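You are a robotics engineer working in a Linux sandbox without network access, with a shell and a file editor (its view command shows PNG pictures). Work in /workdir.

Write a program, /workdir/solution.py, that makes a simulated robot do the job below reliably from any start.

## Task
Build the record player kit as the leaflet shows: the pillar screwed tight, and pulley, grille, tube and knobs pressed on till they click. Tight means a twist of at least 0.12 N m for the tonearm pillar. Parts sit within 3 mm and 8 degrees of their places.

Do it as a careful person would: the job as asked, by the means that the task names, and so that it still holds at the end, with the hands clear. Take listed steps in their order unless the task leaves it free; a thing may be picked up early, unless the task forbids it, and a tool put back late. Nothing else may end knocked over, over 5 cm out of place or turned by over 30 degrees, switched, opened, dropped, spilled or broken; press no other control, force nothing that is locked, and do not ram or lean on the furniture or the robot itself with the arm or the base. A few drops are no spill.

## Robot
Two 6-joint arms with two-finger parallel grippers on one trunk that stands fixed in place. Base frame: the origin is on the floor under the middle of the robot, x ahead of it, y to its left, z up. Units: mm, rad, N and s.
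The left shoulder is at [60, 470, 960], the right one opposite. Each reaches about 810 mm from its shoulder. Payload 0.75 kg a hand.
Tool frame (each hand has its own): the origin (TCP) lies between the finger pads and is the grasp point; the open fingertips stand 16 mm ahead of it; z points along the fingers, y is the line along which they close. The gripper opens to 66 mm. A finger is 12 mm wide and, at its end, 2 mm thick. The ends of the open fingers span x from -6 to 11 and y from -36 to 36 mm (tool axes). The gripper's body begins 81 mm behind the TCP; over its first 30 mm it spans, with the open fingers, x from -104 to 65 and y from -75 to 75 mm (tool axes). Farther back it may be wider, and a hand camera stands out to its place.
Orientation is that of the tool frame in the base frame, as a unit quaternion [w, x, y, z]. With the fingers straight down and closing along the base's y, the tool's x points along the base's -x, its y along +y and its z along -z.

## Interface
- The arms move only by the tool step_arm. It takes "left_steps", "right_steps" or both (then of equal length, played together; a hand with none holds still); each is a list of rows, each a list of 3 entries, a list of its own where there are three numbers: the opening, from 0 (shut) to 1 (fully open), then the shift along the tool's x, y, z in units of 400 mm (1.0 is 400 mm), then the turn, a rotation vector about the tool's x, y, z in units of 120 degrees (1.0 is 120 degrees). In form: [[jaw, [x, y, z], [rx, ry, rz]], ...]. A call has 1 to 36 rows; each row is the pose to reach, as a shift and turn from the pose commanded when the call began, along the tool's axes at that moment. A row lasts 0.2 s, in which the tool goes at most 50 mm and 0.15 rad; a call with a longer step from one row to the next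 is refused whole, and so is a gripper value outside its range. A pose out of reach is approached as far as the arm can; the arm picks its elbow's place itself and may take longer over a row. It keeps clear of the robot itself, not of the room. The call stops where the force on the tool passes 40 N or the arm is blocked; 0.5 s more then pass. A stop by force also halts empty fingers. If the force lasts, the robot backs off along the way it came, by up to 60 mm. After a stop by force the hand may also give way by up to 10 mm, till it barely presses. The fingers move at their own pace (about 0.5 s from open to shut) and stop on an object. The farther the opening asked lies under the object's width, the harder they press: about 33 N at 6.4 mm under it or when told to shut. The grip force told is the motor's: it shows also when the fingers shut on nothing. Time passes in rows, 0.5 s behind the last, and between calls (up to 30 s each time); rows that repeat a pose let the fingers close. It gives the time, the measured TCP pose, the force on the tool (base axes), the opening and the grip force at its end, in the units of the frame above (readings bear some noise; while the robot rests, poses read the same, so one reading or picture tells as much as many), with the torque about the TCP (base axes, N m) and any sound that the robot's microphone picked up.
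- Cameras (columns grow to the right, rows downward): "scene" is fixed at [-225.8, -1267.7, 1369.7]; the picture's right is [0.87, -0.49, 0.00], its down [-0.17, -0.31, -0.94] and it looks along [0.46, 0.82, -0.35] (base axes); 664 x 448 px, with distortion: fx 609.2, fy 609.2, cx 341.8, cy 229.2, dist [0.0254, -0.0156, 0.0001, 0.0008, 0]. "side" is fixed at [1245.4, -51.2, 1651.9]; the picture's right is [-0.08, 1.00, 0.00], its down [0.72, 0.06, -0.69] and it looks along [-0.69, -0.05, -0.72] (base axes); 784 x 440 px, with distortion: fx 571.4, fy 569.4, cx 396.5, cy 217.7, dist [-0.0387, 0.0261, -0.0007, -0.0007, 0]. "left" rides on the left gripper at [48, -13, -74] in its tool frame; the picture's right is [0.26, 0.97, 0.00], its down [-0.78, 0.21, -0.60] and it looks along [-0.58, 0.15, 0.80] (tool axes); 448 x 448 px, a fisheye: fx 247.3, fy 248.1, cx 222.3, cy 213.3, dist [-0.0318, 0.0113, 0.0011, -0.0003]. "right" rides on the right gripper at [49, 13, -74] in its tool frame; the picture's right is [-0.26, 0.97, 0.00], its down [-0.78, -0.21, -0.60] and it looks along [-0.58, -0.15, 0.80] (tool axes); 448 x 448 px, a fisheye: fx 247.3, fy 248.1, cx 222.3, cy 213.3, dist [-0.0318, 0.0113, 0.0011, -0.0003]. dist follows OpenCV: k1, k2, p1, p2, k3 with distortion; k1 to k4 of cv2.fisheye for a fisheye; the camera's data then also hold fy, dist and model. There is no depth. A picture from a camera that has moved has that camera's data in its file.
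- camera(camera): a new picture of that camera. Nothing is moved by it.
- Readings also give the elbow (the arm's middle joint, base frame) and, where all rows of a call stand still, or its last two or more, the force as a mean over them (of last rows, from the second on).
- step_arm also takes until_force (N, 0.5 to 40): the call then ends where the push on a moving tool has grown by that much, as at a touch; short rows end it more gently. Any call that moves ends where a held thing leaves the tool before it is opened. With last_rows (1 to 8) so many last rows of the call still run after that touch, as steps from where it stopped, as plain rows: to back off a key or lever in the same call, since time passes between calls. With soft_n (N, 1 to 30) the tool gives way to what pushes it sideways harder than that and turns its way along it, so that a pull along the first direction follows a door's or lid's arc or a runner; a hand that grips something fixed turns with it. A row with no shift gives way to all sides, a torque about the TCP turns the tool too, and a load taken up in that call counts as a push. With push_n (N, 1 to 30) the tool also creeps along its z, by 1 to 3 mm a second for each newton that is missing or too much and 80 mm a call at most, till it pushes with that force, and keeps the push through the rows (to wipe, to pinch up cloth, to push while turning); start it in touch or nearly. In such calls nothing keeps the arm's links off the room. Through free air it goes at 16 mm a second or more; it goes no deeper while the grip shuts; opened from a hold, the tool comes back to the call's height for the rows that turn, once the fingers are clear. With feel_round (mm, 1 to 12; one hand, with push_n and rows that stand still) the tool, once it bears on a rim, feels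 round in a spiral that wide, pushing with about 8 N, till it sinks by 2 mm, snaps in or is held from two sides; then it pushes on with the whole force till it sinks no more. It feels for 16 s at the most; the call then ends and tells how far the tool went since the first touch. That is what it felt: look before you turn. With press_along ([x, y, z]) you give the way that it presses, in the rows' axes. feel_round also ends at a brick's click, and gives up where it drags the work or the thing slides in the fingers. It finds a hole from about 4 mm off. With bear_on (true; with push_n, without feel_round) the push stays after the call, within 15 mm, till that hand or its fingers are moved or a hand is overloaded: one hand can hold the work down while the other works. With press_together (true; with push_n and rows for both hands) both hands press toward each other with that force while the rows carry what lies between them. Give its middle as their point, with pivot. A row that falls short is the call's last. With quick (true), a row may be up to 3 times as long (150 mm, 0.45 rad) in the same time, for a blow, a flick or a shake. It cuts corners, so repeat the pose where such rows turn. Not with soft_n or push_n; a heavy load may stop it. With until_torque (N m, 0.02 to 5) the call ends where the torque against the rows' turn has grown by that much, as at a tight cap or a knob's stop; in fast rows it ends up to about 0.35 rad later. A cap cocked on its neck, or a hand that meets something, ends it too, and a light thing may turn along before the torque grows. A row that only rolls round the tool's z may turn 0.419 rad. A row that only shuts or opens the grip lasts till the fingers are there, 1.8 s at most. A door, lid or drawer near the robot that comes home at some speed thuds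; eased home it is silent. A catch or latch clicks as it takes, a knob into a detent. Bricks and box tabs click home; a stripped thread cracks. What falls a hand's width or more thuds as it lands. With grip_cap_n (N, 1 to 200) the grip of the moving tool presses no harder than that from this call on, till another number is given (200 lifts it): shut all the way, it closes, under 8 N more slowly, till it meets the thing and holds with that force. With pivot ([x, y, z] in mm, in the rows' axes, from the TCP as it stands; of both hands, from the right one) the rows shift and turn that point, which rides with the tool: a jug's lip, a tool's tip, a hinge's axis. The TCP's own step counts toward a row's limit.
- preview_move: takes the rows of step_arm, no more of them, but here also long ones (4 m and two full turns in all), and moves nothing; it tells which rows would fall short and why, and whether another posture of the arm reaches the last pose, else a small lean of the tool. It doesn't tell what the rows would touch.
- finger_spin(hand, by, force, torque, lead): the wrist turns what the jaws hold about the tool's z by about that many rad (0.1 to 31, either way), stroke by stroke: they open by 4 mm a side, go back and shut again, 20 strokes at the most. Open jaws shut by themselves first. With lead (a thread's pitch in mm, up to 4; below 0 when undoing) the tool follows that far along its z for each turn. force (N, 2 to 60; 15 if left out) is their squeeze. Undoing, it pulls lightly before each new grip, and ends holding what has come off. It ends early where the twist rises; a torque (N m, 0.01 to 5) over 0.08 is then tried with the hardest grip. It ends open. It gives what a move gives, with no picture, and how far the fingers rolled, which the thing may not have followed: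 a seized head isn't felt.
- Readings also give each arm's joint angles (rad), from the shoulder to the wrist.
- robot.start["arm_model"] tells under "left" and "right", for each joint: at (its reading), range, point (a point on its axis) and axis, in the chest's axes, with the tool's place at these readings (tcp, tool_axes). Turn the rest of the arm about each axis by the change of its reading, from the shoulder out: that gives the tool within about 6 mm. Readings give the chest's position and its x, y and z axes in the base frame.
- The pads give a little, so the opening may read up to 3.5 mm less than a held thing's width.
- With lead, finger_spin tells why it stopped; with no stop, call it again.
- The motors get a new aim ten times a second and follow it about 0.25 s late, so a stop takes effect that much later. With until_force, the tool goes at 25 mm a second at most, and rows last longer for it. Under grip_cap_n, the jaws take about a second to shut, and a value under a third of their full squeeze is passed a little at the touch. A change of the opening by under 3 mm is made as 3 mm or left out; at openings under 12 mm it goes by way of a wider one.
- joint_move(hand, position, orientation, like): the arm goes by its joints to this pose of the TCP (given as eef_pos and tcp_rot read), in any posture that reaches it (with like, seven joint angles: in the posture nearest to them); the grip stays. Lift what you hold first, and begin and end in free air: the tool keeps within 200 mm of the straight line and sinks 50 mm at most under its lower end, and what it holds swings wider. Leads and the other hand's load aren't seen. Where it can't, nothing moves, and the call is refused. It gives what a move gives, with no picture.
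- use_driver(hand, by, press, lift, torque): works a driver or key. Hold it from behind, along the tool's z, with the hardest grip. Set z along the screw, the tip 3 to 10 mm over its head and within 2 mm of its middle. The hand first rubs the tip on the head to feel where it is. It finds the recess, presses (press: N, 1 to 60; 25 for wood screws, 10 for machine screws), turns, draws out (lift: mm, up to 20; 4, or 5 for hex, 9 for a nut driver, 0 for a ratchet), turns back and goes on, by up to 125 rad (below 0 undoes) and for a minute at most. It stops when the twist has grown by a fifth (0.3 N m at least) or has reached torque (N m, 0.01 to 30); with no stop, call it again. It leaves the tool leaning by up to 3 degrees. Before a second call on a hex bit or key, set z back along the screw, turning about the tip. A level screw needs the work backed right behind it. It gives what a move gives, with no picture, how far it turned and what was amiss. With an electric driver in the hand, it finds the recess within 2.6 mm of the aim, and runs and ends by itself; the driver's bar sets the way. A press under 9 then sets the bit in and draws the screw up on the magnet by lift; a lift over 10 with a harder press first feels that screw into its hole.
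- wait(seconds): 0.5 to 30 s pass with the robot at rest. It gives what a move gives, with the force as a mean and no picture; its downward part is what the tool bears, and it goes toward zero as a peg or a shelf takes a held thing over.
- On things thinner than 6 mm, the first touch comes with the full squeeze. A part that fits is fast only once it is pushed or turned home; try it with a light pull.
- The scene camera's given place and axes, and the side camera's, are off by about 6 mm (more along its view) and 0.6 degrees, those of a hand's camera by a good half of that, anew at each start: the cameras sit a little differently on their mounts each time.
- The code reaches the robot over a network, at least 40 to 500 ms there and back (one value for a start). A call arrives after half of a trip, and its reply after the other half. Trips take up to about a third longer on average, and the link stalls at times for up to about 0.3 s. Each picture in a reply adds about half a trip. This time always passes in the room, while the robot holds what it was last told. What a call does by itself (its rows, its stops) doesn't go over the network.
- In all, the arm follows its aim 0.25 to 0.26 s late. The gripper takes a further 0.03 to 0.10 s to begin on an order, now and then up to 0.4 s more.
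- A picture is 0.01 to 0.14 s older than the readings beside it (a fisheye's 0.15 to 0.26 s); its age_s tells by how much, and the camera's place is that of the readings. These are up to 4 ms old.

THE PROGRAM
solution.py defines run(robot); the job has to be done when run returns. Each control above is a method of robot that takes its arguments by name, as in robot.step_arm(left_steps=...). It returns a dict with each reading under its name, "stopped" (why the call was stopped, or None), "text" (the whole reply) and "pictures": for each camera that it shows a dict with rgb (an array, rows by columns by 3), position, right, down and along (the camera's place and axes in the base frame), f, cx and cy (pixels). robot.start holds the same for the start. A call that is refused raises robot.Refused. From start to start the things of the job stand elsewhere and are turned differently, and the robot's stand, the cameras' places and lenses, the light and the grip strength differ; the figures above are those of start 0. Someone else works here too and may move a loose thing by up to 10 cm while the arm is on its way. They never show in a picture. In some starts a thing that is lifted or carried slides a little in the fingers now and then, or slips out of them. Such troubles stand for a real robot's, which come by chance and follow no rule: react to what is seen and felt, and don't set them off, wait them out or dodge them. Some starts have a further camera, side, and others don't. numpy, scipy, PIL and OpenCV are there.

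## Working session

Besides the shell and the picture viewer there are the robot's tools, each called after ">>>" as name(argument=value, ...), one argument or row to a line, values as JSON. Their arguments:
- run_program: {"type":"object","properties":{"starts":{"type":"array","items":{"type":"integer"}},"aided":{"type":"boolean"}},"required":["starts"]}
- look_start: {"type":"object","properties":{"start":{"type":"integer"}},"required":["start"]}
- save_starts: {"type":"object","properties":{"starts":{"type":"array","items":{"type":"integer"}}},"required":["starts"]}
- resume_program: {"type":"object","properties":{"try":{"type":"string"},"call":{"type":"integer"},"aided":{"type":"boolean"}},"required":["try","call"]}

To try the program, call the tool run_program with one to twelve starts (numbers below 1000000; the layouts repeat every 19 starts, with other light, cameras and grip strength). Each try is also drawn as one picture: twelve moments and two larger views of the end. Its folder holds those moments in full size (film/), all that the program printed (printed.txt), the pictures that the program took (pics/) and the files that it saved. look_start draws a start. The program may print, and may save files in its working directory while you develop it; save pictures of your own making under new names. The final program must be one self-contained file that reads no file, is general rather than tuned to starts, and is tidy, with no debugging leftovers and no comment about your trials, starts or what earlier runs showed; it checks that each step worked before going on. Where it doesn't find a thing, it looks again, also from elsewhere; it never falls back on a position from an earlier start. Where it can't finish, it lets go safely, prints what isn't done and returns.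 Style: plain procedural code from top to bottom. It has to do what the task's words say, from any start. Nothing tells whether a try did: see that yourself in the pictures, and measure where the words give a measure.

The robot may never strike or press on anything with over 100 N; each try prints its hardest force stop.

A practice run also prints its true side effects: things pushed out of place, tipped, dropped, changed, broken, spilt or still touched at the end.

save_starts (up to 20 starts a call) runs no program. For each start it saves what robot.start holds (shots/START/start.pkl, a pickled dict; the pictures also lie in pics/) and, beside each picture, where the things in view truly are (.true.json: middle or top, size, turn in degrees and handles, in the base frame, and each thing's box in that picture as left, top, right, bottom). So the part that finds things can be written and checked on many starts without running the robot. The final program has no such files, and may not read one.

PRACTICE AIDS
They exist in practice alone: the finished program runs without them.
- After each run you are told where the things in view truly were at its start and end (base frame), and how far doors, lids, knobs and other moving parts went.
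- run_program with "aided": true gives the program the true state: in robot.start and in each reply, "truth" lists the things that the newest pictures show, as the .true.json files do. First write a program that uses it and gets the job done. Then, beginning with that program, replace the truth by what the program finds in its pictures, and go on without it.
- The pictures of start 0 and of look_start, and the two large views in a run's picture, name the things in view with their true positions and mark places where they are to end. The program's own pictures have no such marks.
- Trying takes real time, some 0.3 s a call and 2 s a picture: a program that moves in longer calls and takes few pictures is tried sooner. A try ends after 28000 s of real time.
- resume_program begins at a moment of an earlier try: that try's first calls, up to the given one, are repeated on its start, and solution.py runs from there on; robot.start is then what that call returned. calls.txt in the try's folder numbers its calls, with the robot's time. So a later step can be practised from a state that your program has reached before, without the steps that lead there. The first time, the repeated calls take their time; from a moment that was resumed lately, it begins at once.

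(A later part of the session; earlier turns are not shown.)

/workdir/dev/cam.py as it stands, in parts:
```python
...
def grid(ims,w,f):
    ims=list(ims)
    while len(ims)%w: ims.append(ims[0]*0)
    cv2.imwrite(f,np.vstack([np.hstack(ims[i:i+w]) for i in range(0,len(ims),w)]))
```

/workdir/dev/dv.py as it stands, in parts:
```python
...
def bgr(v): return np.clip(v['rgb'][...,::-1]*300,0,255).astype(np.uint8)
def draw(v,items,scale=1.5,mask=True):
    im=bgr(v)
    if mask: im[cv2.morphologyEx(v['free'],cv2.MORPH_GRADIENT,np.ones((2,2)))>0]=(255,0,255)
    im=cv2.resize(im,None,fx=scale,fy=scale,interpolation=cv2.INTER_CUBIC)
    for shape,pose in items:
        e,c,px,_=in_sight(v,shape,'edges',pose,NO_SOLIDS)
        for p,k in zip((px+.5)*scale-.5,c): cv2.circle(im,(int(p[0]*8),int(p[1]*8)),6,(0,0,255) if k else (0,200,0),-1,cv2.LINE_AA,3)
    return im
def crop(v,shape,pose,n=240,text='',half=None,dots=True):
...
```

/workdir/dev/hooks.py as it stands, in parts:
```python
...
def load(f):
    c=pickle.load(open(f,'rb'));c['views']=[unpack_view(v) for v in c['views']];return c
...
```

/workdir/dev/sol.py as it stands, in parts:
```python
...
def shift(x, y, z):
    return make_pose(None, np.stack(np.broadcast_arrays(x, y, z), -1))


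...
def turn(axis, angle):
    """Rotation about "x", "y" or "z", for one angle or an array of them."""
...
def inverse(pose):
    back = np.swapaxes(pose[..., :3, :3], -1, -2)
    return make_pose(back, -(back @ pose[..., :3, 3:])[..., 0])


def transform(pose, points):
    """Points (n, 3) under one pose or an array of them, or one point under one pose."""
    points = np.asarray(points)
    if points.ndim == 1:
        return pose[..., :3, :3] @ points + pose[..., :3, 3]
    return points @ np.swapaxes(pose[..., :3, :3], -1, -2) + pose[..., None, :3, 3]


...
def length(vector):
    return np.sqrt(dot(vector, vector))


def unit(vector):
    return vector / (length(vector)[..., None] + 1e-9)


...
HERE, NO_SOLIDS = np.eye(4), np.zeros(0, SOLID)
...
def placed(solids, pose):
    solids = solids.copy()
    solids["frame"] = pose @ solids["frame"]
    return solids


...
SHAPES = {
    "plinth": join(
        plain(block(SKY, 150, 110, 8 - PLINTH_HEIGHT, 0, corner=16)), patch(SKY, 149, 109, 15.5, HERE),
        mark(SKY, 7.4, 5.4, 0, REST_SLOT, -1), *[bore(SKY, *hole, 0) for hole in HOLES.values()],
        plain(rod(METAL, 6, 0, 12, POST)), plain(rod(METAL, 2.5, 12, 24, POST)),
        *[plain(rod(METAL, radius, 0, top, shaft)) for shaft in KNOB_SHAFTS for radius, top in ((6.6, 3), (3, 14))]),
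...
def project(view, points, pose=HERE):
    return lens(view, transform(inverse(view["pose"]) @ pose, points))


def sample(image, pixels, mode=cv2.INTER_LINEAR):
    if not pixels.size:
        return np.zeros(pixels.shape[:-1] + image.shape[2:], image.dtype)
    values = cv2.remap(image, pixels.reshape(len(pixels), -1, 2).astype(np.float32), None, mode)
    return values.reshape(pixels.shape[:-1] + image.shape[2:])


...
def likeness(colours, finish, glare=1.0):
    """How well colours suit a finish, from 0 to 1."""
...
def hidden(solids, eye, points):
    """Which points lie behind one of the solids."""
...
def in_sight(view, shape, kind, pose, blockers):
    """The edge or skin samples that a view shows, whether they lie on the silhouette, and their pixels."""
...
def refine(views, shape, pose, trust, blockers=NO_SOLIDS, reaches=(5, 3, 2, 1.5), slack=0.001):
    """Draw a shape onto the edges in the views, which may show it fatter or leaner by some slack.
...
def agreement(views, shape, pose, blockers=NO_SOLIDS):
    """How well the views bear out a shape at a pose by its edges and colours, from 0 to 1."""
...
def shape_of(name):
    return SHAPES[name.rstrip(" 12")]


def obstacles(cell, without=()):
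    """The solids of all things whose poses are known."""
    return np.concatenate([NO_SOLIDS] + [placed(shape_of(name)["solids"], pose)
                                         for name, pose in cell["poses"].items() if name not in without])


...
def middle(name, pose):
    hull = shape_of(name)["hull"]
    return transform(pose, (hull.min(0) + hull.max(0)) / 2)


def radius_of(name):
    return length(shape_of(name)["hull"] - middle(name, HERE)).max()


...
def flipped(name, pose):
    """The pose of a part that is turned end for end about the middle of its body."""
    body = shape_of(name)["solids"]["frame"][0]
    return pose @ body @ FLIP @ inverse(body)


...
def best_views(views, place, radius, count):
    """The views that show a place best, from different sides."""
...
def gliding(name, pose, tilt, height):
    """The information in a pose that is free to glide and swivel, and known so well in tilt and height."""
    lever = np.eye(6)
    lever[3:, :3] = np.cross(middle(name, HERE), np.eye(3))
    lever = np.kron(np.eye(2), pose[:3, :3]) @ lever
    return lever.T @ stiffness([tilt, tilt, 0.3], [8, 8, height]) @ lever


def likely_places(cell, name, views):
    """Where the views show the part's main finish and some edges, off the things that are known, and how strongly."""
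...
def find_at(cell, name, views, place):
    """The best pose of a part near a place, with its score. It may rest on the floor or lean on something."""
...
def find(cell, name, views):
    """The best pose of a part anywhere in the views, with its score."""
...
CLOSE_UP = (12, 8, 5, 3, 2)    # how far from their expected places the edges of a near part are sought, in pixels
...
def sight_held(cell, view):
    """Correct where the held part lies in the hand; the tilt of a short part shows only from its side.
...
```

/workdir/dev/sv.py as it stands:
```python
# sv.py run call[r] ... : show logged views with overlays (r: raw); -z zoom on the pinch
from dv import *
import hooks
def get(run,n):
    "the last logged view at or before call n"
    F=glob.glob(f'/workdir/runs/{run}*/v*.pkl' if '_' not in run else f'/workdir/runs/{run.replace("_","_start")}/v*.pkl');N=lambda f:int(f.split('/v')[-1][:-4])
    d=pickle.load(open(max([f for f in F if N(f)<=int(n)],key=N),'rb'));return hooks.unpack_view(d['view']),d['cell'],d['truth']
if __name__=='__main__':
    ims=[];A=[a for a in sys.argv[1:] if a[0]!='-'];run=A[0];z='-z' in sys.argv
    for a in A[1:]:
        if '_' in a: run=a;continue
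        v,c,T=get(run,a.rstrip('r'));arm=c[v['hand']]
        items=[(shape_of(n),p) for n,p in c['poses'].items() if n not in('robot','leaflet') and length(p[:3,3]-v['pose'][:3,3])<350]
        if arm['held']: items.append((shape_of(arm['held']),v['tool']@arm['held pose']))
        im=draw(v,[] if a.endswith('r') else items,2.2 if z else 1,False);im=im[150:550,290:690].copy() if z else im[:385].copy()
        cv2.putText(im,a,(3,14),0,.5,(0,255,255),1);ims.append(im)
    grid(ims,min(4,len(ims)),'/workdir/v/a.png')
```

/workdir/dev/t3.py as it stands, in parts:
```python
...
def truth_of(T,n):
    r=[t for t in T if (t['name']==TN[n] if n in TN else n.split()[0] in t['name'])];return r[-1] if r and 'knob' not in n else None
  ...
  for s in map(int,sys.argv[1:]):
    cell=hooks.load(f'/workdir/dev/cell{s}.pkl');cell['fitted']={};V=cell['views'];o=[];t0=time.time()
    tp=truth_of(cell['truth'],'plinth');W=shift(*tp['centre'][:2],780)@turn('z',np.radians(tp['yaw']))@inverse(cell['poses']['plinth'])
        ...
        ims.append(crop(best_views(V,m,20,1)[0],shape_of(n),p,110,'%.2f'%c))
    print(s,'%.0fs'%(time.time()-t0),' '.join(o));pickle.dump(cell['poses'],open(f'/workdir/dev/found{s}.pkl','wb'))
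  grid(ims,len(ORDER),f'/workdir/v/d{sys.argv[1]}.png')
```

```bash
cat /tmp/bash_jobs.1000/48f307b7ebd4/std*
```

```text
('platter', 'adapter', 'idler', 'motor', 'bush', 'knob 1', 'knob 2', 'cartridge', 'hub', 'grille', 'tonearm', 'rest', 'pulley', 'speaker', 'tube', 'counterweight', 'pillar')
0 66s 550,379,0 551,-240,0 731,70,0 48 40 69 27 30 48 47 52 42 36 38 52 40 39 37 24 23
1 70s 550,279,0 551,-340,0 732,-30,0 53 53 66 33 68 57 53 41 40 51 36 50 43 58 41 46 21
2 77s 561,276,0 551,-340,0 731,-30,0 53 46 67 35 54 51 53 46 43 47 39 55 25 48 34 14 16
3 74s 548,280,0 552,-339,0 732,-29,0 51 55 63 30 50 56 53 50 42!hub e4 t136/43 44 37 55 63 46 37 27 29
4 61s 551,329,0 549,-290,0 731,19,0 51 55 66 38 53 56 48 53 41 34 35 45 48 59 38 39 19
5 71s 549,379,0 550,-239,0 731,69,-1 55 50 65 32 55 52 57 52 42 55 39 52 37 60 39 42 28
6 93s 548,279,-1 552,-339,-1 727,-13,0 42 53 61 20 34 51 49 50 34!hub e4 t136/44 48 35 43 40 44 39 48 21!pillar e158 t90/90
7 72s 552,278,0 548,-340,0 727,-40,0 50 44 58 35 53 59 47 41 52 44 36 45 50 59 36 37 25
8 68s 551,413,0 550,-189,0 726,154,1 47 60 72 35 61 56 62 45 43 60 21!tonearm e7 t0/17 48 52 56 29 46 21
9 64s 547,406,2 549,-240,0 732,68,0 53 44 59 38 53 51 43 37 41 47 32 48 40 45 29 29 21
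10 61s 546,276,0 551,-340,0 725,3,-2 51 45 51 33 52 46 40 36 39 35 36 53 29 49 35 35 21
11 64s 550,380,0 549,-239,0 731,70,0 48 56 64 31 57 55 56 50 33 45 38 55 48 60 39 44 20
12 70s 550,338,5 550,-289,0 730,17,0 49 43 66 32 56 47 43 39 38!hub e4 t135/44 38 37 44 45 58 40 44 20
13 69s 550,301,-3 550,-340,0 728,-31,0 51 44 63 37 53 53 49 40 52 40 40 50 32 45 37 15!counterweight e110 t90/90 18!pillar e149 t91/90
14 67s 550,280,0 550,-339,0 731,-29,0 54 50 74 33 41 53 59 46 46 51 40 55 34 63 36 48 18
15 78s 538,339,0 550,-289,0 722,59,1 53 19 65 36 59 39 35 32 30 38 39 51 18!pulley e357 t72/0 57 40 15 23
16 70s 545,325,-3 550,-289,0 730,19,0 47 51 71 36 62 55 50 54 46 53 39 52 47 64 42 25 25
17 82s 541,280,2 550,-340,0 724,-7,0 49 47 69 31 50 50 52 53 36 42 30!tonearm e1 t12/36 48 32 61 41 40 21
18 77s 559,284,-1 549,-340,0 730,-31,0 54 47 69 34 39 52 53 46 40 44 39 52 55 61 40 45 25
```

```bash
cd /workdir/v && python - <<'E'
import cv2,numpy as np
a=np.vstack([cv2.imread('d0.png'),cv2.imread('d10.png')]);print(a.shape)
h=a.shape[0]//19;w=a.shape[1]//17
cv2.imwrite('a.png',np.vstack([np.hstack([a[s*h:(s+1)*h,c*w:(c+1)*w] for s in range(19)]) for c in (1,8,10,12,15,16)]))
E
```

```text
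(2090, 1870, 3)
```

View /workdir/v/a.png

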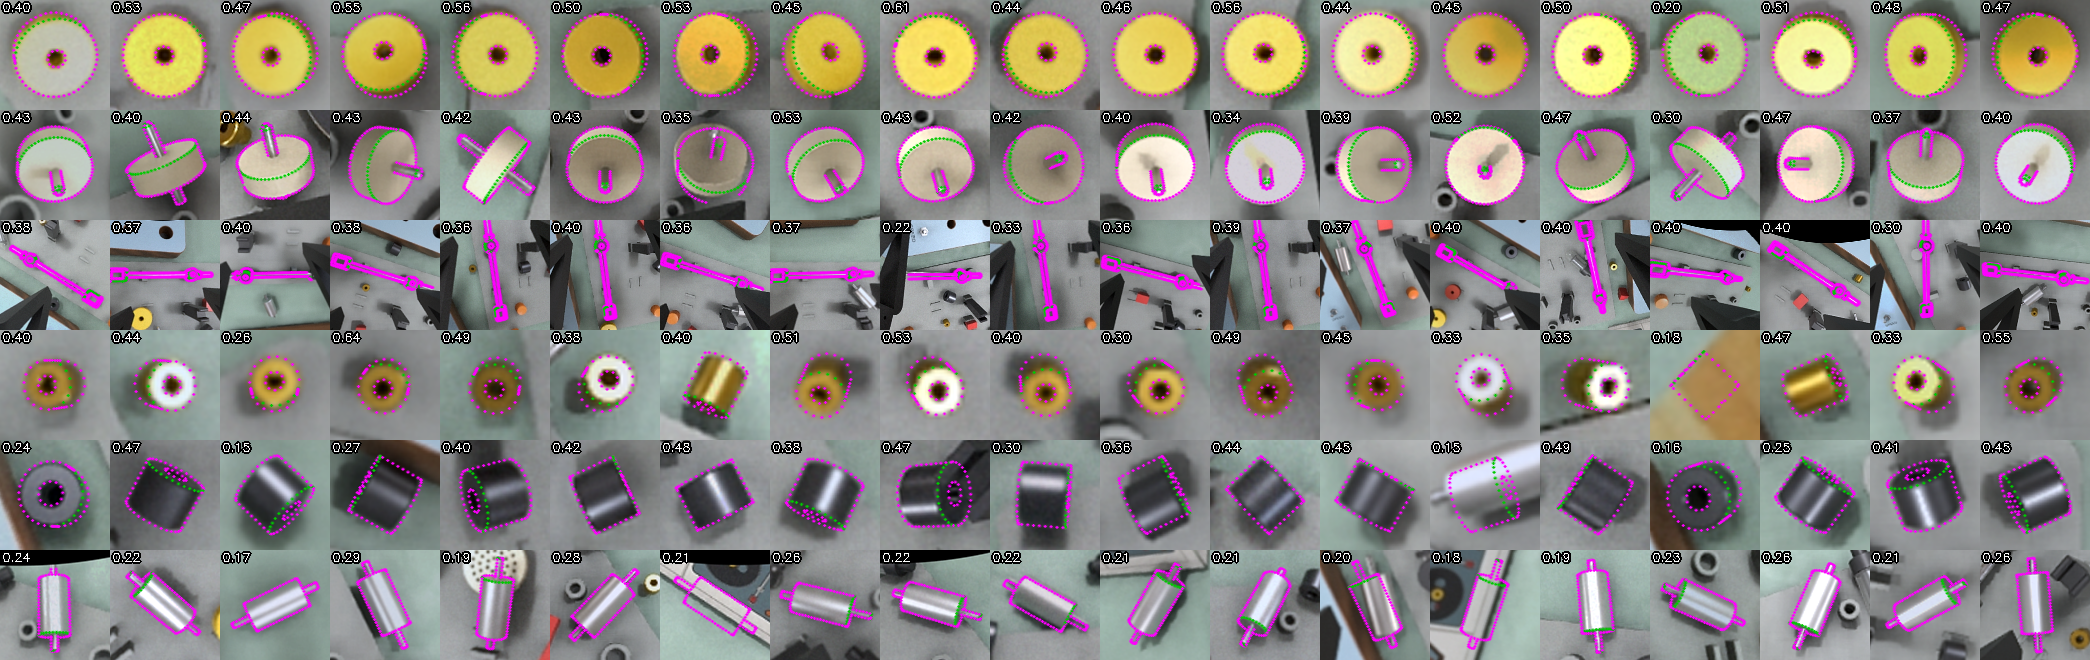

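```bash
cd /workdir/dev && export OMP_NUM_THREADS=1 && cat > t18.py <<'E'
from sv import *
ims=[]
def tip(v,n,p,z,txt):
    H=transform(p,[0,0,z]);eye=v['pose'][:3,3];zz=unit(H-eye);x=unit(np.cross(zz,p[:3,2]));y=np.cross(zz,x);N=200
    b,a=(np.mgrid[0:N,0:N]-(N-1)/2)*36/N
    im=cv2.remap(bgr(v),project(v,H+a[...,None]*x+b[...,None]*y),None,cv2.INTER_CUBIC)
    e,c,px,_=in_sight(v,shape_of(n),'edges',p,NO_SOLIDS);q=transform(p,e['point'])-eye
    for u in (np.c_[q@x,q@y]/(q@zz)[:,None]*length(H-eye)*N/36+(N-1)/2)[c]: cv2.circle(im,(int(u[0]*8),int(u[1]*8)),6,(255,0,255),-1,cv2.LINE_AA,3)
    cv2.putText(im,txt,(2,11),0,.4,(0,255,255),1);ims.append(im)
fit=pickle.load(open('/workdir/runs/021_start0/ck427.pkl','rb'))['fitted']
for n in (386,398,402,422,425,428):
    v,c,T=get('021_0',n);a=c[v['hand']]
    if a['held']: sight_held(c,v);p=v['tool']@a['held pose']
    else: p=refine([v],shape_of('hub'),c['poses']['hub'],gliding('hub',c['poses']['hub'],.008,1.5),NO_SOLIDS,CLOSE_UP,.5)[0]
    tip(v,'hub',p,32,str(n))
for s in (1,4,15):
    c=hooks.load(f'cell{s}.pkl');p=pickle.load(open(f'found{s}.pkl','rb'))['hub'];v=best_views(c['views'],p[:3,3],30,1)[0];tip(v,'hub',p,32,'L%d top'%s);tip(v,'hub',p,-12,'L%d bottom'%s)
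    if s==1: print([(t['name'],t['size']) for t in c['truth']])
for s in (1,3,5,7,8,9):
    c=hooks.load(f'cell{s}.pkl');p=pickle.load(open(f'found{s}.pkl','rb'))['pillar'];v=best_views(c['views'],p[:3,3],30,1)[0];tip(v,'pillar',p,50,'L%d top'%s);tip(v,'pillar',p,-5,'L%d bottom'%s)
for n in (570,581,593,605,609,634):
    v,c,T=get('022_0',n);a=c[v['hand']]
    if a['held']: sight_held(c,v);p=v['tool']@a['held pose']
    else: p=refine([v],shape_of('pillar'),c['poses']['pillar'],gliding('pillar',c['poses']['pillar'],.008,1.5),NO_SOLIDS,CLOSE_UP,.5)[0]
    tip(v,'pillar',p,50,str(n))
    if n in(570,593): tip(v,'pillar',p,-5,str(n))
grid(ims,8,'/workdir/v/a.png')
E
python t18.py
```

```text
   held score 0.41
[('player plinth', [300.0, 220.0, 64.0]), ('brass bearing bush', [28.0, 28.0, 27.0]), ('small motor', [30.0, 30.0, 41.0]), ('rubber idler wheel', [30.0, 30.0, 11.0]), ('drive hub', [50.0, 50.0, 60.0]), ('turntable platter', [170.0, 170.0, 10.0]), ('singles adapter', [38.0, 38.0, 11.0]), ('forked arm rest', [18.0, 14.0, 70.0]), ('tonearm', [22.0, 194.0, 16.0]), ('counterweight', [24.0, 18.0, 24.0]), ('pickup cartridge', [18.0, 24.0, 24.0]), ('small speaker', [42.0, 42.0, 23.0]), ('motor pulley', [14.0, 14.0, 14.0]), ('tonearm pillar', [23.0, 23.0, 70.0]), ('speaker grille', [50.0, 50.0, 14.0]), ('amplifier tube', [22.0, 22.0, 65.0]), ('player plinth', [300.0, 220.0, 64.0])]
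   held score 0.13
   held score 0.13
```

View /workdir/v/a.png

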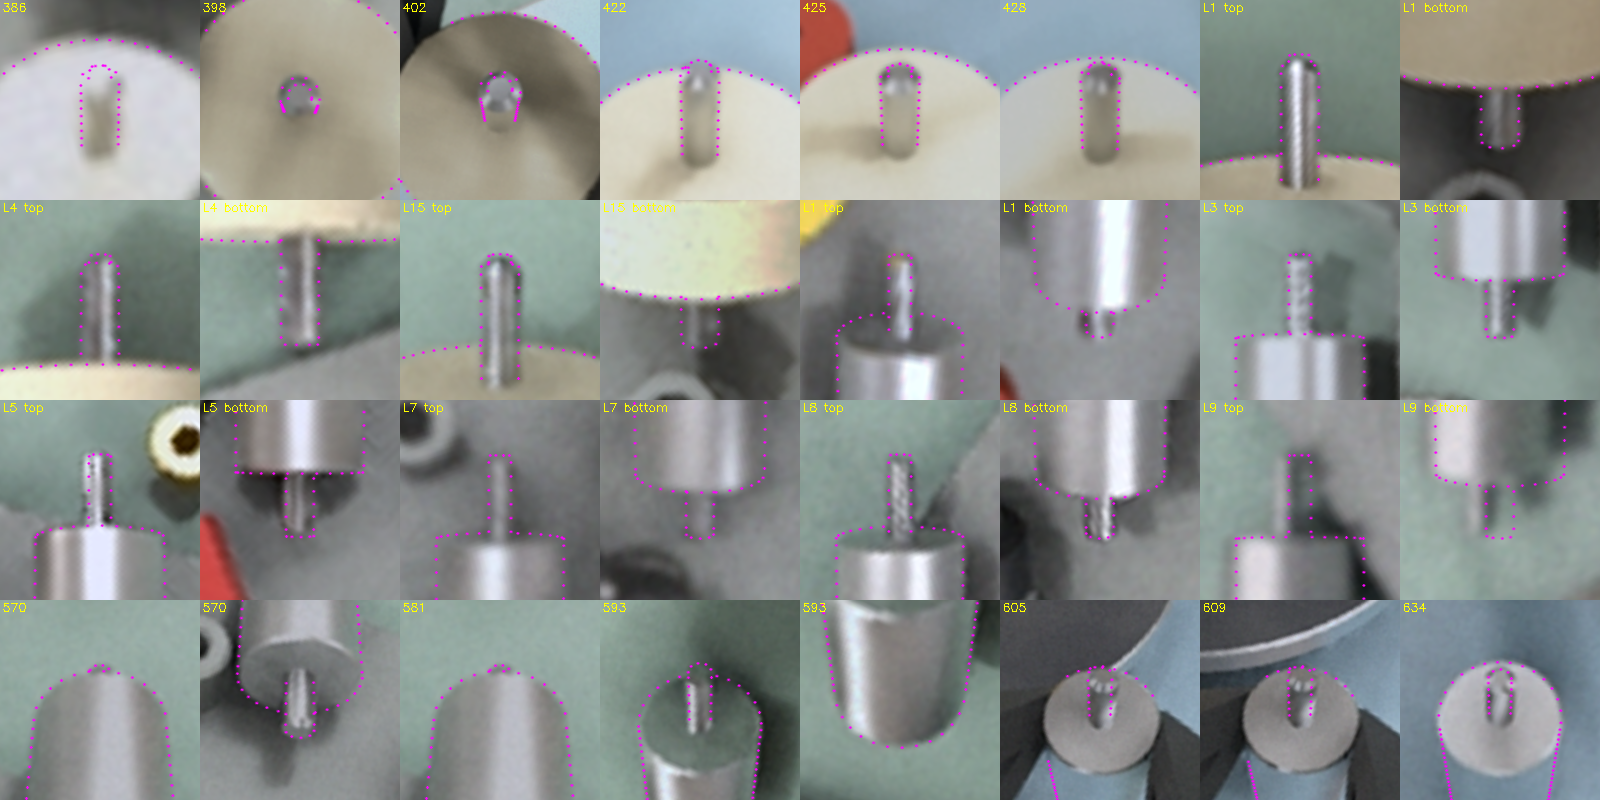

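```bash
cd /workdir/dev && export OMP_NUM_THREADS=1 && cat > t19.py <<'E'
from sv import *
from t3 import truth_of
def tips(name):
    shape=SHAPES[name];z=shape['edges']['point'][:,2]
    return dict(shape,edges=shape['edges'][(z<z.min()+3)|(z>z.max()-3.5)])
def pin_evidence(views,name,pose):
    body,short,long_=SHAPES[name]['solids'][:3];r=short['half'][0];end=body['half'][2]+2*short['half'][2]
    tot=[]
    for view,side in itertools.product(views,(1,-1)):
        axis=side*pose[:3,2];tip=(pose@body['frame'])[:3,3]+end*axis;eye=view['pose'][:3,3]
        across=np.cross(unit(eye-tip),axis);sine=length(across)
        if sine<.55: continue
        along=np.r_[-4:-1:.5,.8:2.6:.4]+.7*r*np.sqrt(1-sine**2)/sine
        pts=tip+along[:,None,None]*axis+np.arange(-r-3,r+3.1,.5)[:,None]*unit(across)
        px=project(view,pts)
        if not sample(view['free'],px).all() or hidden(placed(SHAPES[name]['solids'][:1],pose),eye,pts.reshape(-1,3)).any(): continue
        g=np.diff(sample(view['rgb'],px,cv2.INTER_CUBIC),axis=1);a,b=g[:6].mean(0),g[6:].mean(0)
        e=(a*a).sum();tot.append(side*(np.clip((a*b).sum()/e,0,.7)-.33)*e/(e+.004)*sine*200/length(eye-tip))
    return np.array(tot)
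if __name__=='__main__':
  for s in range(19):
    c=hooks.load(f'cell{s}.pkl');P=pickle.load(open(f'found{s}.pkl','rb'));o=''
    for n in('hub','pillar'):
        p=P[n];t=truth_of(c['truth'],n)
        if n=='hub' and abs(np.degrees(np.arccos(p[2,2]))-t['tilt'])>20: p=flipped(n,p)
        V=best_views(c['views'],middle(n,p),30,7);e=pin_evidence(V,n,p)
        o+=' %s t%3d edge %.2f/%.2f  prof %5.2f (%d+ %d-) |'%(n,t['tilt'],agreement(V,tips(n),p),agreement(V,tips(n),flipped(n,p)),e.sum(),(e>.03).sum(),(e<-.03).sum())
    print('%2d'%s,o)
E
python t19.py
```

```text
 0  hub t 44 edge 0.21/0.13  prof  0.17 (4+ 3-) | pillar t 90 edge 0.17/0.08  prof  1.30 (10+ 1-) |
 1  hub t 56 edge 0.18/0.07  prof  2.59 (13+ 0-) | pillar t 90 edge 0.15/0.06  prof  2.45 (13+ 0-) |
 2  hub t 44 edge 0.24/0.16  prof  0.95 (5+ 2-) | pillar t 90 edge 0.14/0.07  prof  2.27 (13+ 0-) |
 3  hub t 43 edge 0.23/0.24  prof -0.61 (0+ 4-) | pillar t 90 edge 0.18/0.08  prof  1.56 (10+ 1-) |
 4  hub t 90 edge 0.18/0.09  prof  2.20 (9+ 0-) | pillar t 79 edge 0.23/0.10  prof  2.05 (11+ 1-) |
 5  hub t 44 edge 0.21/0.13  prof  0.62 (6+ 1-) | pillar t 90 edge 0.17/0.11  prof  2.21 (11+ 0-) |
 6  hub t 44 edge 0.15/0.11  prof -0.04 (3+ 4-) | pillar t 90 edge 0.06/0.05  prof -0.24 (4+ 5-) |
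 7  hub t134 edge 0.18/0.16  prof  0.27 (2+ 0-) | pillar t 90 edge 0.16/0.10  prof  1.85 (11+ 1-) |
 8  hub t 44 edge 0.20/0.13  prof  0.23 (4+ 3-) | pillar t 90 edge 0.13/0.08  prof  1.09 (9+ 1-) |
 9  hub t  0 edge 0.27/0.18  prof -0.27 (1+ 3-) | pillar t 90 edge 0.12/0.09  prof  1.08 (8+ 0-) |
10  hub t  2 edge 0.25/0.19  prof  0.13 (2+ 1-) | pillar t 90 edge 0.19/0.11  prof  1.22 (7+ 1-) |
11  hub t  4 edge 0.10/0.11  prof -0.22 (1+ 3-) | pillar t 90 edge 0.13/0.12  prof  1.30 (9+ 0-) |
12  hub t 44 edge 0.12/0.15  prof -0.64 (1+ 6-) | pillar t 90 edge 0.06/0.03  prof  0.42 (5+ 3-) |
13  hub t  0 edge 0.27/0.18  prof  0.47 (4+ 0-) | pillar t 90 edge 0.05/0.05  prof  0.08 (4+ 4-) |
14  hub t 43 edge 0.13/0.10  prof -0.02 (4+ 4-) | pillar t 81 edge 0.16/0.07  prof  1.59 (8+ 0-) |
15  hub t 55 edge 0.15/0.11  prof -0.41 (2+ 4-) | pillar t 90 edge 0.12/0.06  prof  2.59 (12+ 0-) |
16  hub t 43 edge 0.24/0.15  prof  0.79 (6+ 1-) | pillar t 90 edge 0.13/0.09  prof  1.28 (7+ 2-) |
17  hub t 44 edge 0.16/0.09  prof  0.40 (5+ 2-) | pillar t 90 edge 0.20/0.05  prof  2.32 (13+ 0-) |
18  hub t  0 edge 0.22/0.21  prof  0.07 (1+ 1-) | pillar t 90 edge 0.13/0.08  prof  1.93 (10+ 1-) |
```

```bash
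cd /workdir/dev && export OMP_NUM_THREADS=1 && cat > t20.py <<'E'
# best false candidates
from sv import *
out=[]
for s in map(int,sys.argv[1:]):
    c=hooks.load(f'cell{s}.pkl');c['poses']=P=pickle.load(open(f'found{s}.pkl','rb'));c['fitted']={}
    for n in('hub','grille','rest','pulley','speaker','tube','counterweight','pillar','bush'):
        P[n+' 1']=P.pop(n);sc,p=find(c,n,c['views']);P[n]=P.pop(n+' 1')
        if p is not None: out.append((s,n,sc,p,crop(best_views(c['views'],middle(n,p),20,1)[0],shape_of(n),p,110,'%d %s %.2f'%(s,n[:4],sc))))
pickle.dump(out,open(f'false{sys.argv[1]}.pkl','wb'))
E
(timeout 560 python t20.py 0 1 3 5 7 8 & timeout 560 python t20.py 9 10 11 14 16 18; wait); python - <<'E'
from sv import *
o=sorted(pickle.load(open('false0.pkl','rb'))+pickle.load(open('false9.pkl','rb')),key=lambda r:-r[2])
grid([r[4] for r in o[:42]],14,'/workdir/v/a.png')
E
```

```text
Traceback (most recent call last):
  File "/workdir/dev/t20.py", line 8, in <module>
    if p is not None: out.append((s,n,sc,p,crop(best_views(c['views'],middle(n,p),20,1)[0],shape_of(n),p,110,'%d %s %.2f'%(s,n[:4],sc))))
                                                ~~~~~~~~~~~~~~~~~~~~~~~~~~~~~~~~~~~~~~~^^^
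IndexError: list index out of range
Traceback (most recent call last):
  File "<stdin>", line 2, in <module>
FileNotFoundError: [Errno 2] No such file or directory: 'false0.pkl'
```

View /workdir/v/a.png

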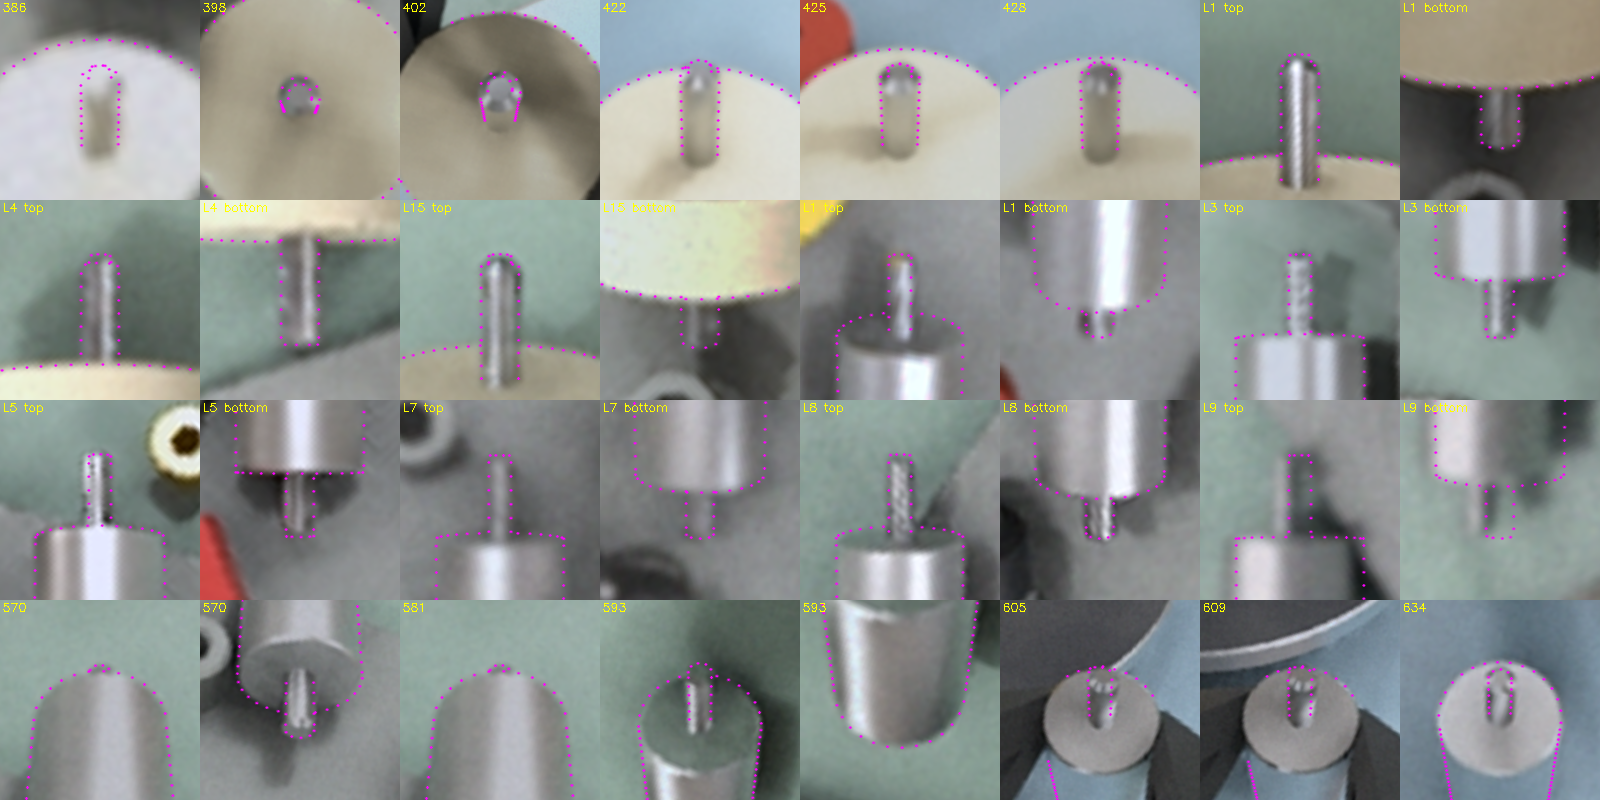

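```bash
cd /workdir/dev && export OMP_NUM_THREADS=1 && rm -f ../v/a.png && python - <<'E'
from sv import *
o=sorted(pickle.load(open('false9.pkl','rb')),key=lambda r:-r[2])
grid([r[4] for r in o[:28]],14,'/workdir/v/a.png')
E
```

```text
(no output)
```

View /workdir/v/a.png

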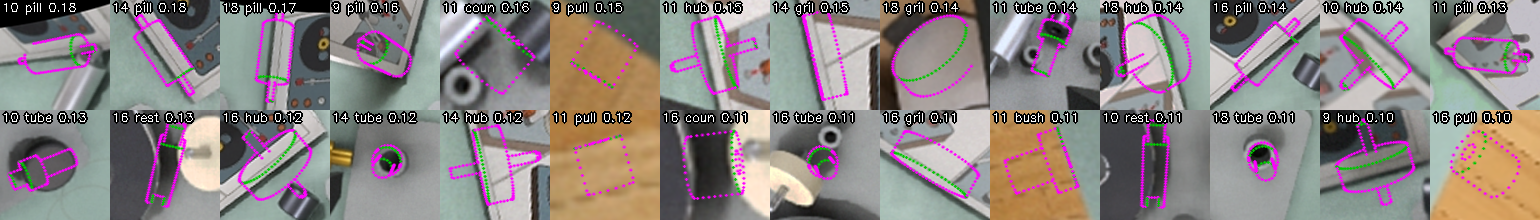

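```bash
cd /workdir/dev && export OMP_NUM_THREADS=1 && rm -f ../v/a.png && python - <<'E'
from sv import *
ims=[]
for s,n,pt in((14,'leaflet',(0,205,0)),(14,'leaflet',(0,-205,0)),(6,'leaflet',(0,205,0)),(6,'leaflet',(0,-205,0)),(9,'leaflet',(0,-205,0)),(12,'left tray',(-50,0,0)),(15,'left tray',(-50,0,0)),(2,'left tray',(-50,0,0))):
    c=hooks.load(f'cell{s}.pkl');P=pickle.load(open(f'found{s}.pkl','rb'));q=transform(P[n],np.array(pt,float))
    v=best_views(c['views'],q,60 if n=='leaflet' else 120,1)[0];k=2 if n=='leaflet' else 1
    im=draw(v,[(SHAPES[n],P[n])],k,False);u=np.clip((project(v,q[None])[0]*k).astype(int)-200,0,448*k-400);ims.append(im[u[1]:u[1]+400,u[0]:u[0]+400])
grid(ims,4,'/workdir/v/a.png')
E
```

```text
(no output)
```

View /workdir/v/a.png

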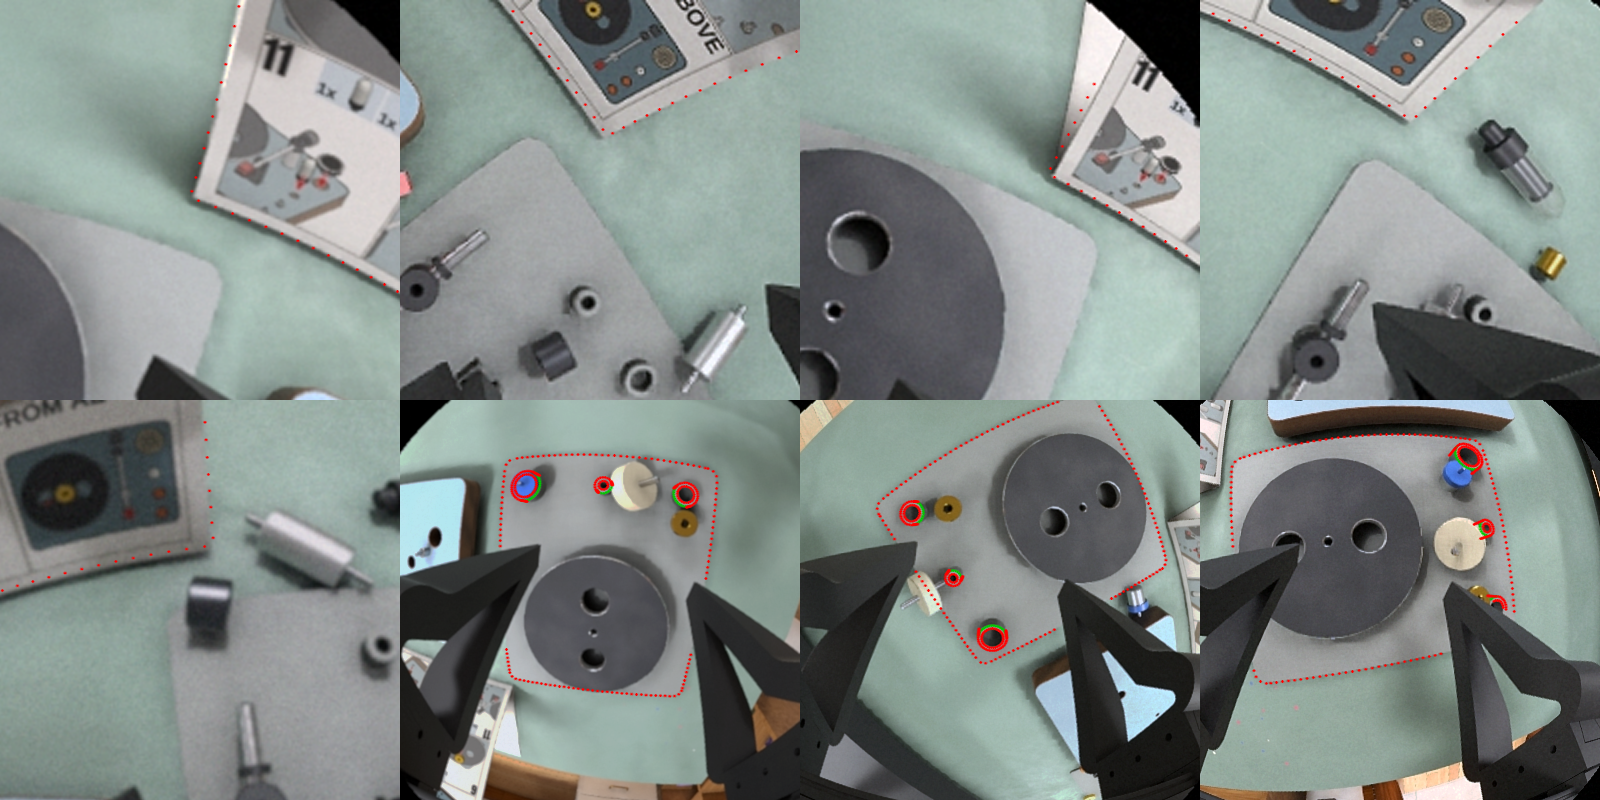

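```bash
cd /workdir/dev && export OMP_NUM_THREADS=1 && rm -f ../v/a.png && cat > t21.py <<'E'
from sv import *
from t3 import truth_of
ims=[]
for a in sys.argv[1:]:
    s,n=a.split(':');c=hooks.load(f'cell{s}.pkl');c['poses']=P=pickle.load(open(f'found{s}.pkl','rb'))
    tp=truth_of(c['truth'],'plinth');W=shift(*tp['centre'][:2],780)@turn('z',np.radians(tp['yaw']))@inverse(P['plinth']);t=truth_of(c['truth'],n);q=transform(inverse(W),np.array(t['centre']))
    P.pop(n,0);pl=[(i,round(h,2)) for i,(p,h) in enumerate(itertools.islice(likely_places(c,n,c['views']),30)) if length((p-q)[:2])<25]
    sc,p=find_at(c,n,c['views'],q);print(a,t['centre'],'rank',pl,'score %.2f'%sc,middle(n,p)-q)
    V=best_views(c['views'],q,radius_of(n),5);ims+=[crop(v,shape_of(n),p,160,a,half=min(radius_of(n)+14,60)) for v in V]+[np.zeros((160,160,3),np.uint8)]*(5-len(V))
for n in(1328,1377,1391,1436,1439):
    v,c,T=get('031_0',n);a=c[v['hand']];ims.append(crop(v,SHAPES['knob'],v['tool']@a['held pose'] if a['held'] else c['poses']['knob 1'],160,dots=False))
grid(ims,10,'/workdir/v/a.png')
E
python t21.py 2:counterweight 13:counterweight 15:counterweight 15:pulley 6:pillar 8:tonearm 17:tonearm
```

```text
2:counterweight [678.0, -169.0, 752.0] rank [(5, np.float32(0.35))] score 0.14 [ 0.4 -0.5 -0.9]
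13:counterweight [569.0, -183.0, 749.0] rank [(10, np.float32(0.29))] score 0.24 [ 0.5 -0.8 -0. ]
15:counterweight [629.0, -143.0, 749.0] rank [(5, np.float32(0.34))] score 0.16 [-0.8 -0.5 -0. ]
15:pulley [709.0, -227.0, 747.0] rank [(2, np.float32(0.12))] score 0.21 [ 0.2 -0.1 -1.1]
6:pillar [636.0, -296.0, 757.0] rank [(0, np.float32(0.6)), (2, np.float32(0.59))] score 0.16 [-1.1 -9.6  0.6]
8:tonearm [522.0, -77.0, 755.0] rank [(5, np.float32(0.37)), (26, np.float32(0.09))] score 0.20 [-1.9 -2.6  5.5]
17:tonearm [560.0, -248.0, 757.0] rank [(18, np.float32(0.11))] score 0.30 [-0.5  0.  -0.6]
```

View /workdir/v/a.png

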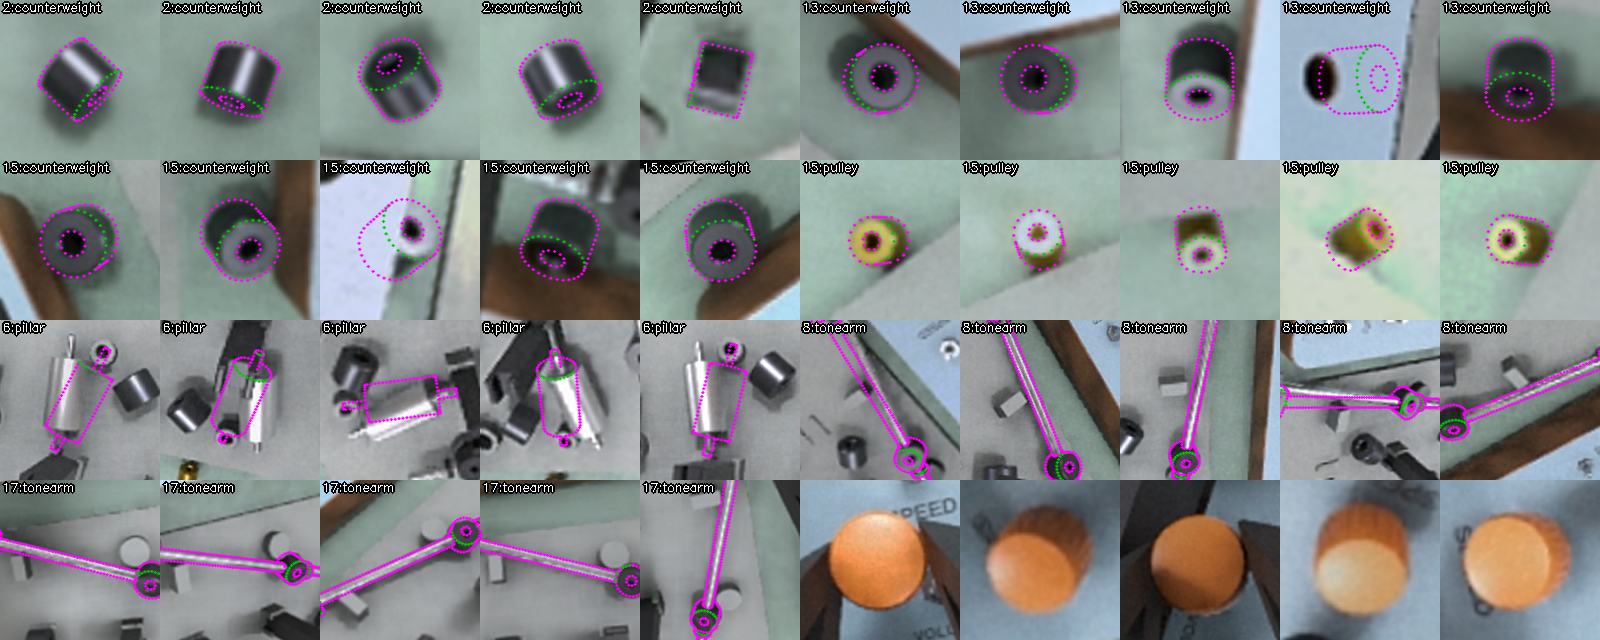

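```bash
cd /workdir/dev && export OMP_NUM_THREADS=1 && cat > t22.py <<'E'
# colour stats of a part's skin
from sv import *
from t3 import truth_of
n=sys.argv[1];A=[]
for s in range(19):
    c=hooks.load(f'cell{s}.pkl');c['poses']=P=pickle.load(open(f'found{s}.pkl','rb'))
    if (s,n) in((13,'counterweight'),(15,'pulley')): continue
    C=[]
    for v in best_views(c['views'],middle(n,P[n]),20,4):
        sk,_,px,_=in_sight(v,shape_of(n),'skin',P[n],obstacles(c,(n,)));C.append(sample(v['rgb'],px)[sk['finish']==shape_of(n)['solids'][0]['finish']])
    C=np.vstack(C);A.append(C);h=cv2.cvtColor(C[None].astype(np.float32),cv2.COLOR_RGB2HSV)[0];sat=h[:,1]*np.minimum(h[:,2]/.3,1);a=np.radians(h[:,0]-160)
    print(s,'%.2f'%likeness(C,shape_of(n)['solids'][0]['finish']).mean(),*[(np.percentile(x,[10,50,90])*100).round().astype(int) for x in(sat*np.cos(a),sat*np.sin(a),h[:,2])])
pickle.dump(A,open('col.pkl','wb'))
E
python t22.py counterweight
```

```text
0 0.63 [ 3  5 10] [ 4  7 10] [18 38 64]
1 0.98 [-1  1  4] [-1  3 10] [13 20 36]Traceback (most recent call last):
  File "/workdir/dev/t22.py", line 9, in <module>
    for v in best_views(c['views'],middle(n,P[n]),20,4):
                                            ~^^^
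KeyError: 'counterweight'
```

```bash
cd /workdir/dev && export OMP_NUM_THREADS=1 && cat > t22.py <<'E'
from sv import *
from t3 import truth_of
for a in sys.argv[1:]:
    s,n=a.split(':');c=hooks.load(f'cell{s}.pkl');c['poses']=P=pickle.load(open(f'found{s}.pkl','rb'))
    tp=truth_of(c['truth'],'plinth');W=shift(*tp['centre'][:2],780)@turn('z',np.radians(tp['yaw']))@inverse(P['plinth']);t=truth_of(c['truth'],n);q=transform(inverse(W),np.array(t['centre']))
    P.pop(n,0);sc,p=find_at(c,n,c['views'],q);C=[];V=best_views(c['views'],q,radius_of(n),4);O=obstacles(c)
    for v in V:
        sk,_,px,_=in_sight(v,shape_of(n),'skin',p,O);C.append(sample(v['rgb'],px))
    C=np.vstack(C);h=cv2.cvtColor(C[None].astype(np.float32),cv2.COLOR_RGB2HSV)[0];sat=h[:,1]*np.minimum(h[:,2]/.3,1);an=np.radians(h[:,0]-160)
    print(a,'%.2f agr %.2f like %.2f'%(sc,agreement(V,shape_of(n),p,O),likeness(C,shape_of(n)['solids'][0]['finish']).mean()),*[(np.percentile(x,[10,50,90])*100).round().astype(int) for x in(sat*np.cos(an),sat*np.sin(an),h[:,2])],[round(agreement([v],shape_of(n),p,O),2) for v in V])
E
python t22.py {0,2,3,9,13,15,16}:counterweight | sed 's/np.float64//g'
```

```text
0:counterweight 0.27 agr 0.27 like 0.65 [ 3  5 10] [ 5  7 10] [19 38 64] [(0.36), (0.44), (0.13), (0.09)]
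2:counterweight 0.14 agr 0.14 like 0.44 [ 3  8 12] [-2  3 10] [15 22 41] [(0.18), (0.18), (0.13), (0.09)]
3:counterweight 0.28 agr 0.28 like 0.77 [-3  3  7] [-2  1  8] [10 16 27] [(0.28), (0.42), (0.2), (0.17)]
9:counterweight 0.31 agr 0.31 like 0.78 [ 1  4 10] [1 4 8] [16 22 35] [(0.39), (0.39), (0.21), (0.22)]
13:counterweight 0.24 agr 0.24 like 0.64 [1 4 8] [ 0  7 10] [15 32 55] [(0.39), (0.42), (0.06), (0.0)]
15:counterweight 0.16 agr 0.16 like 0.52 [-4  6 11] [-6  3 10] [12 23 54] [(0.31), (0.2), (0.07), (0.07)]
16:counterweight 0.25 agr 0.25 like 0.59 [ 2  6 11] [-1  4 10] [16 22 42] [(0.26), (0.26), (0.16), (0.25)]
```

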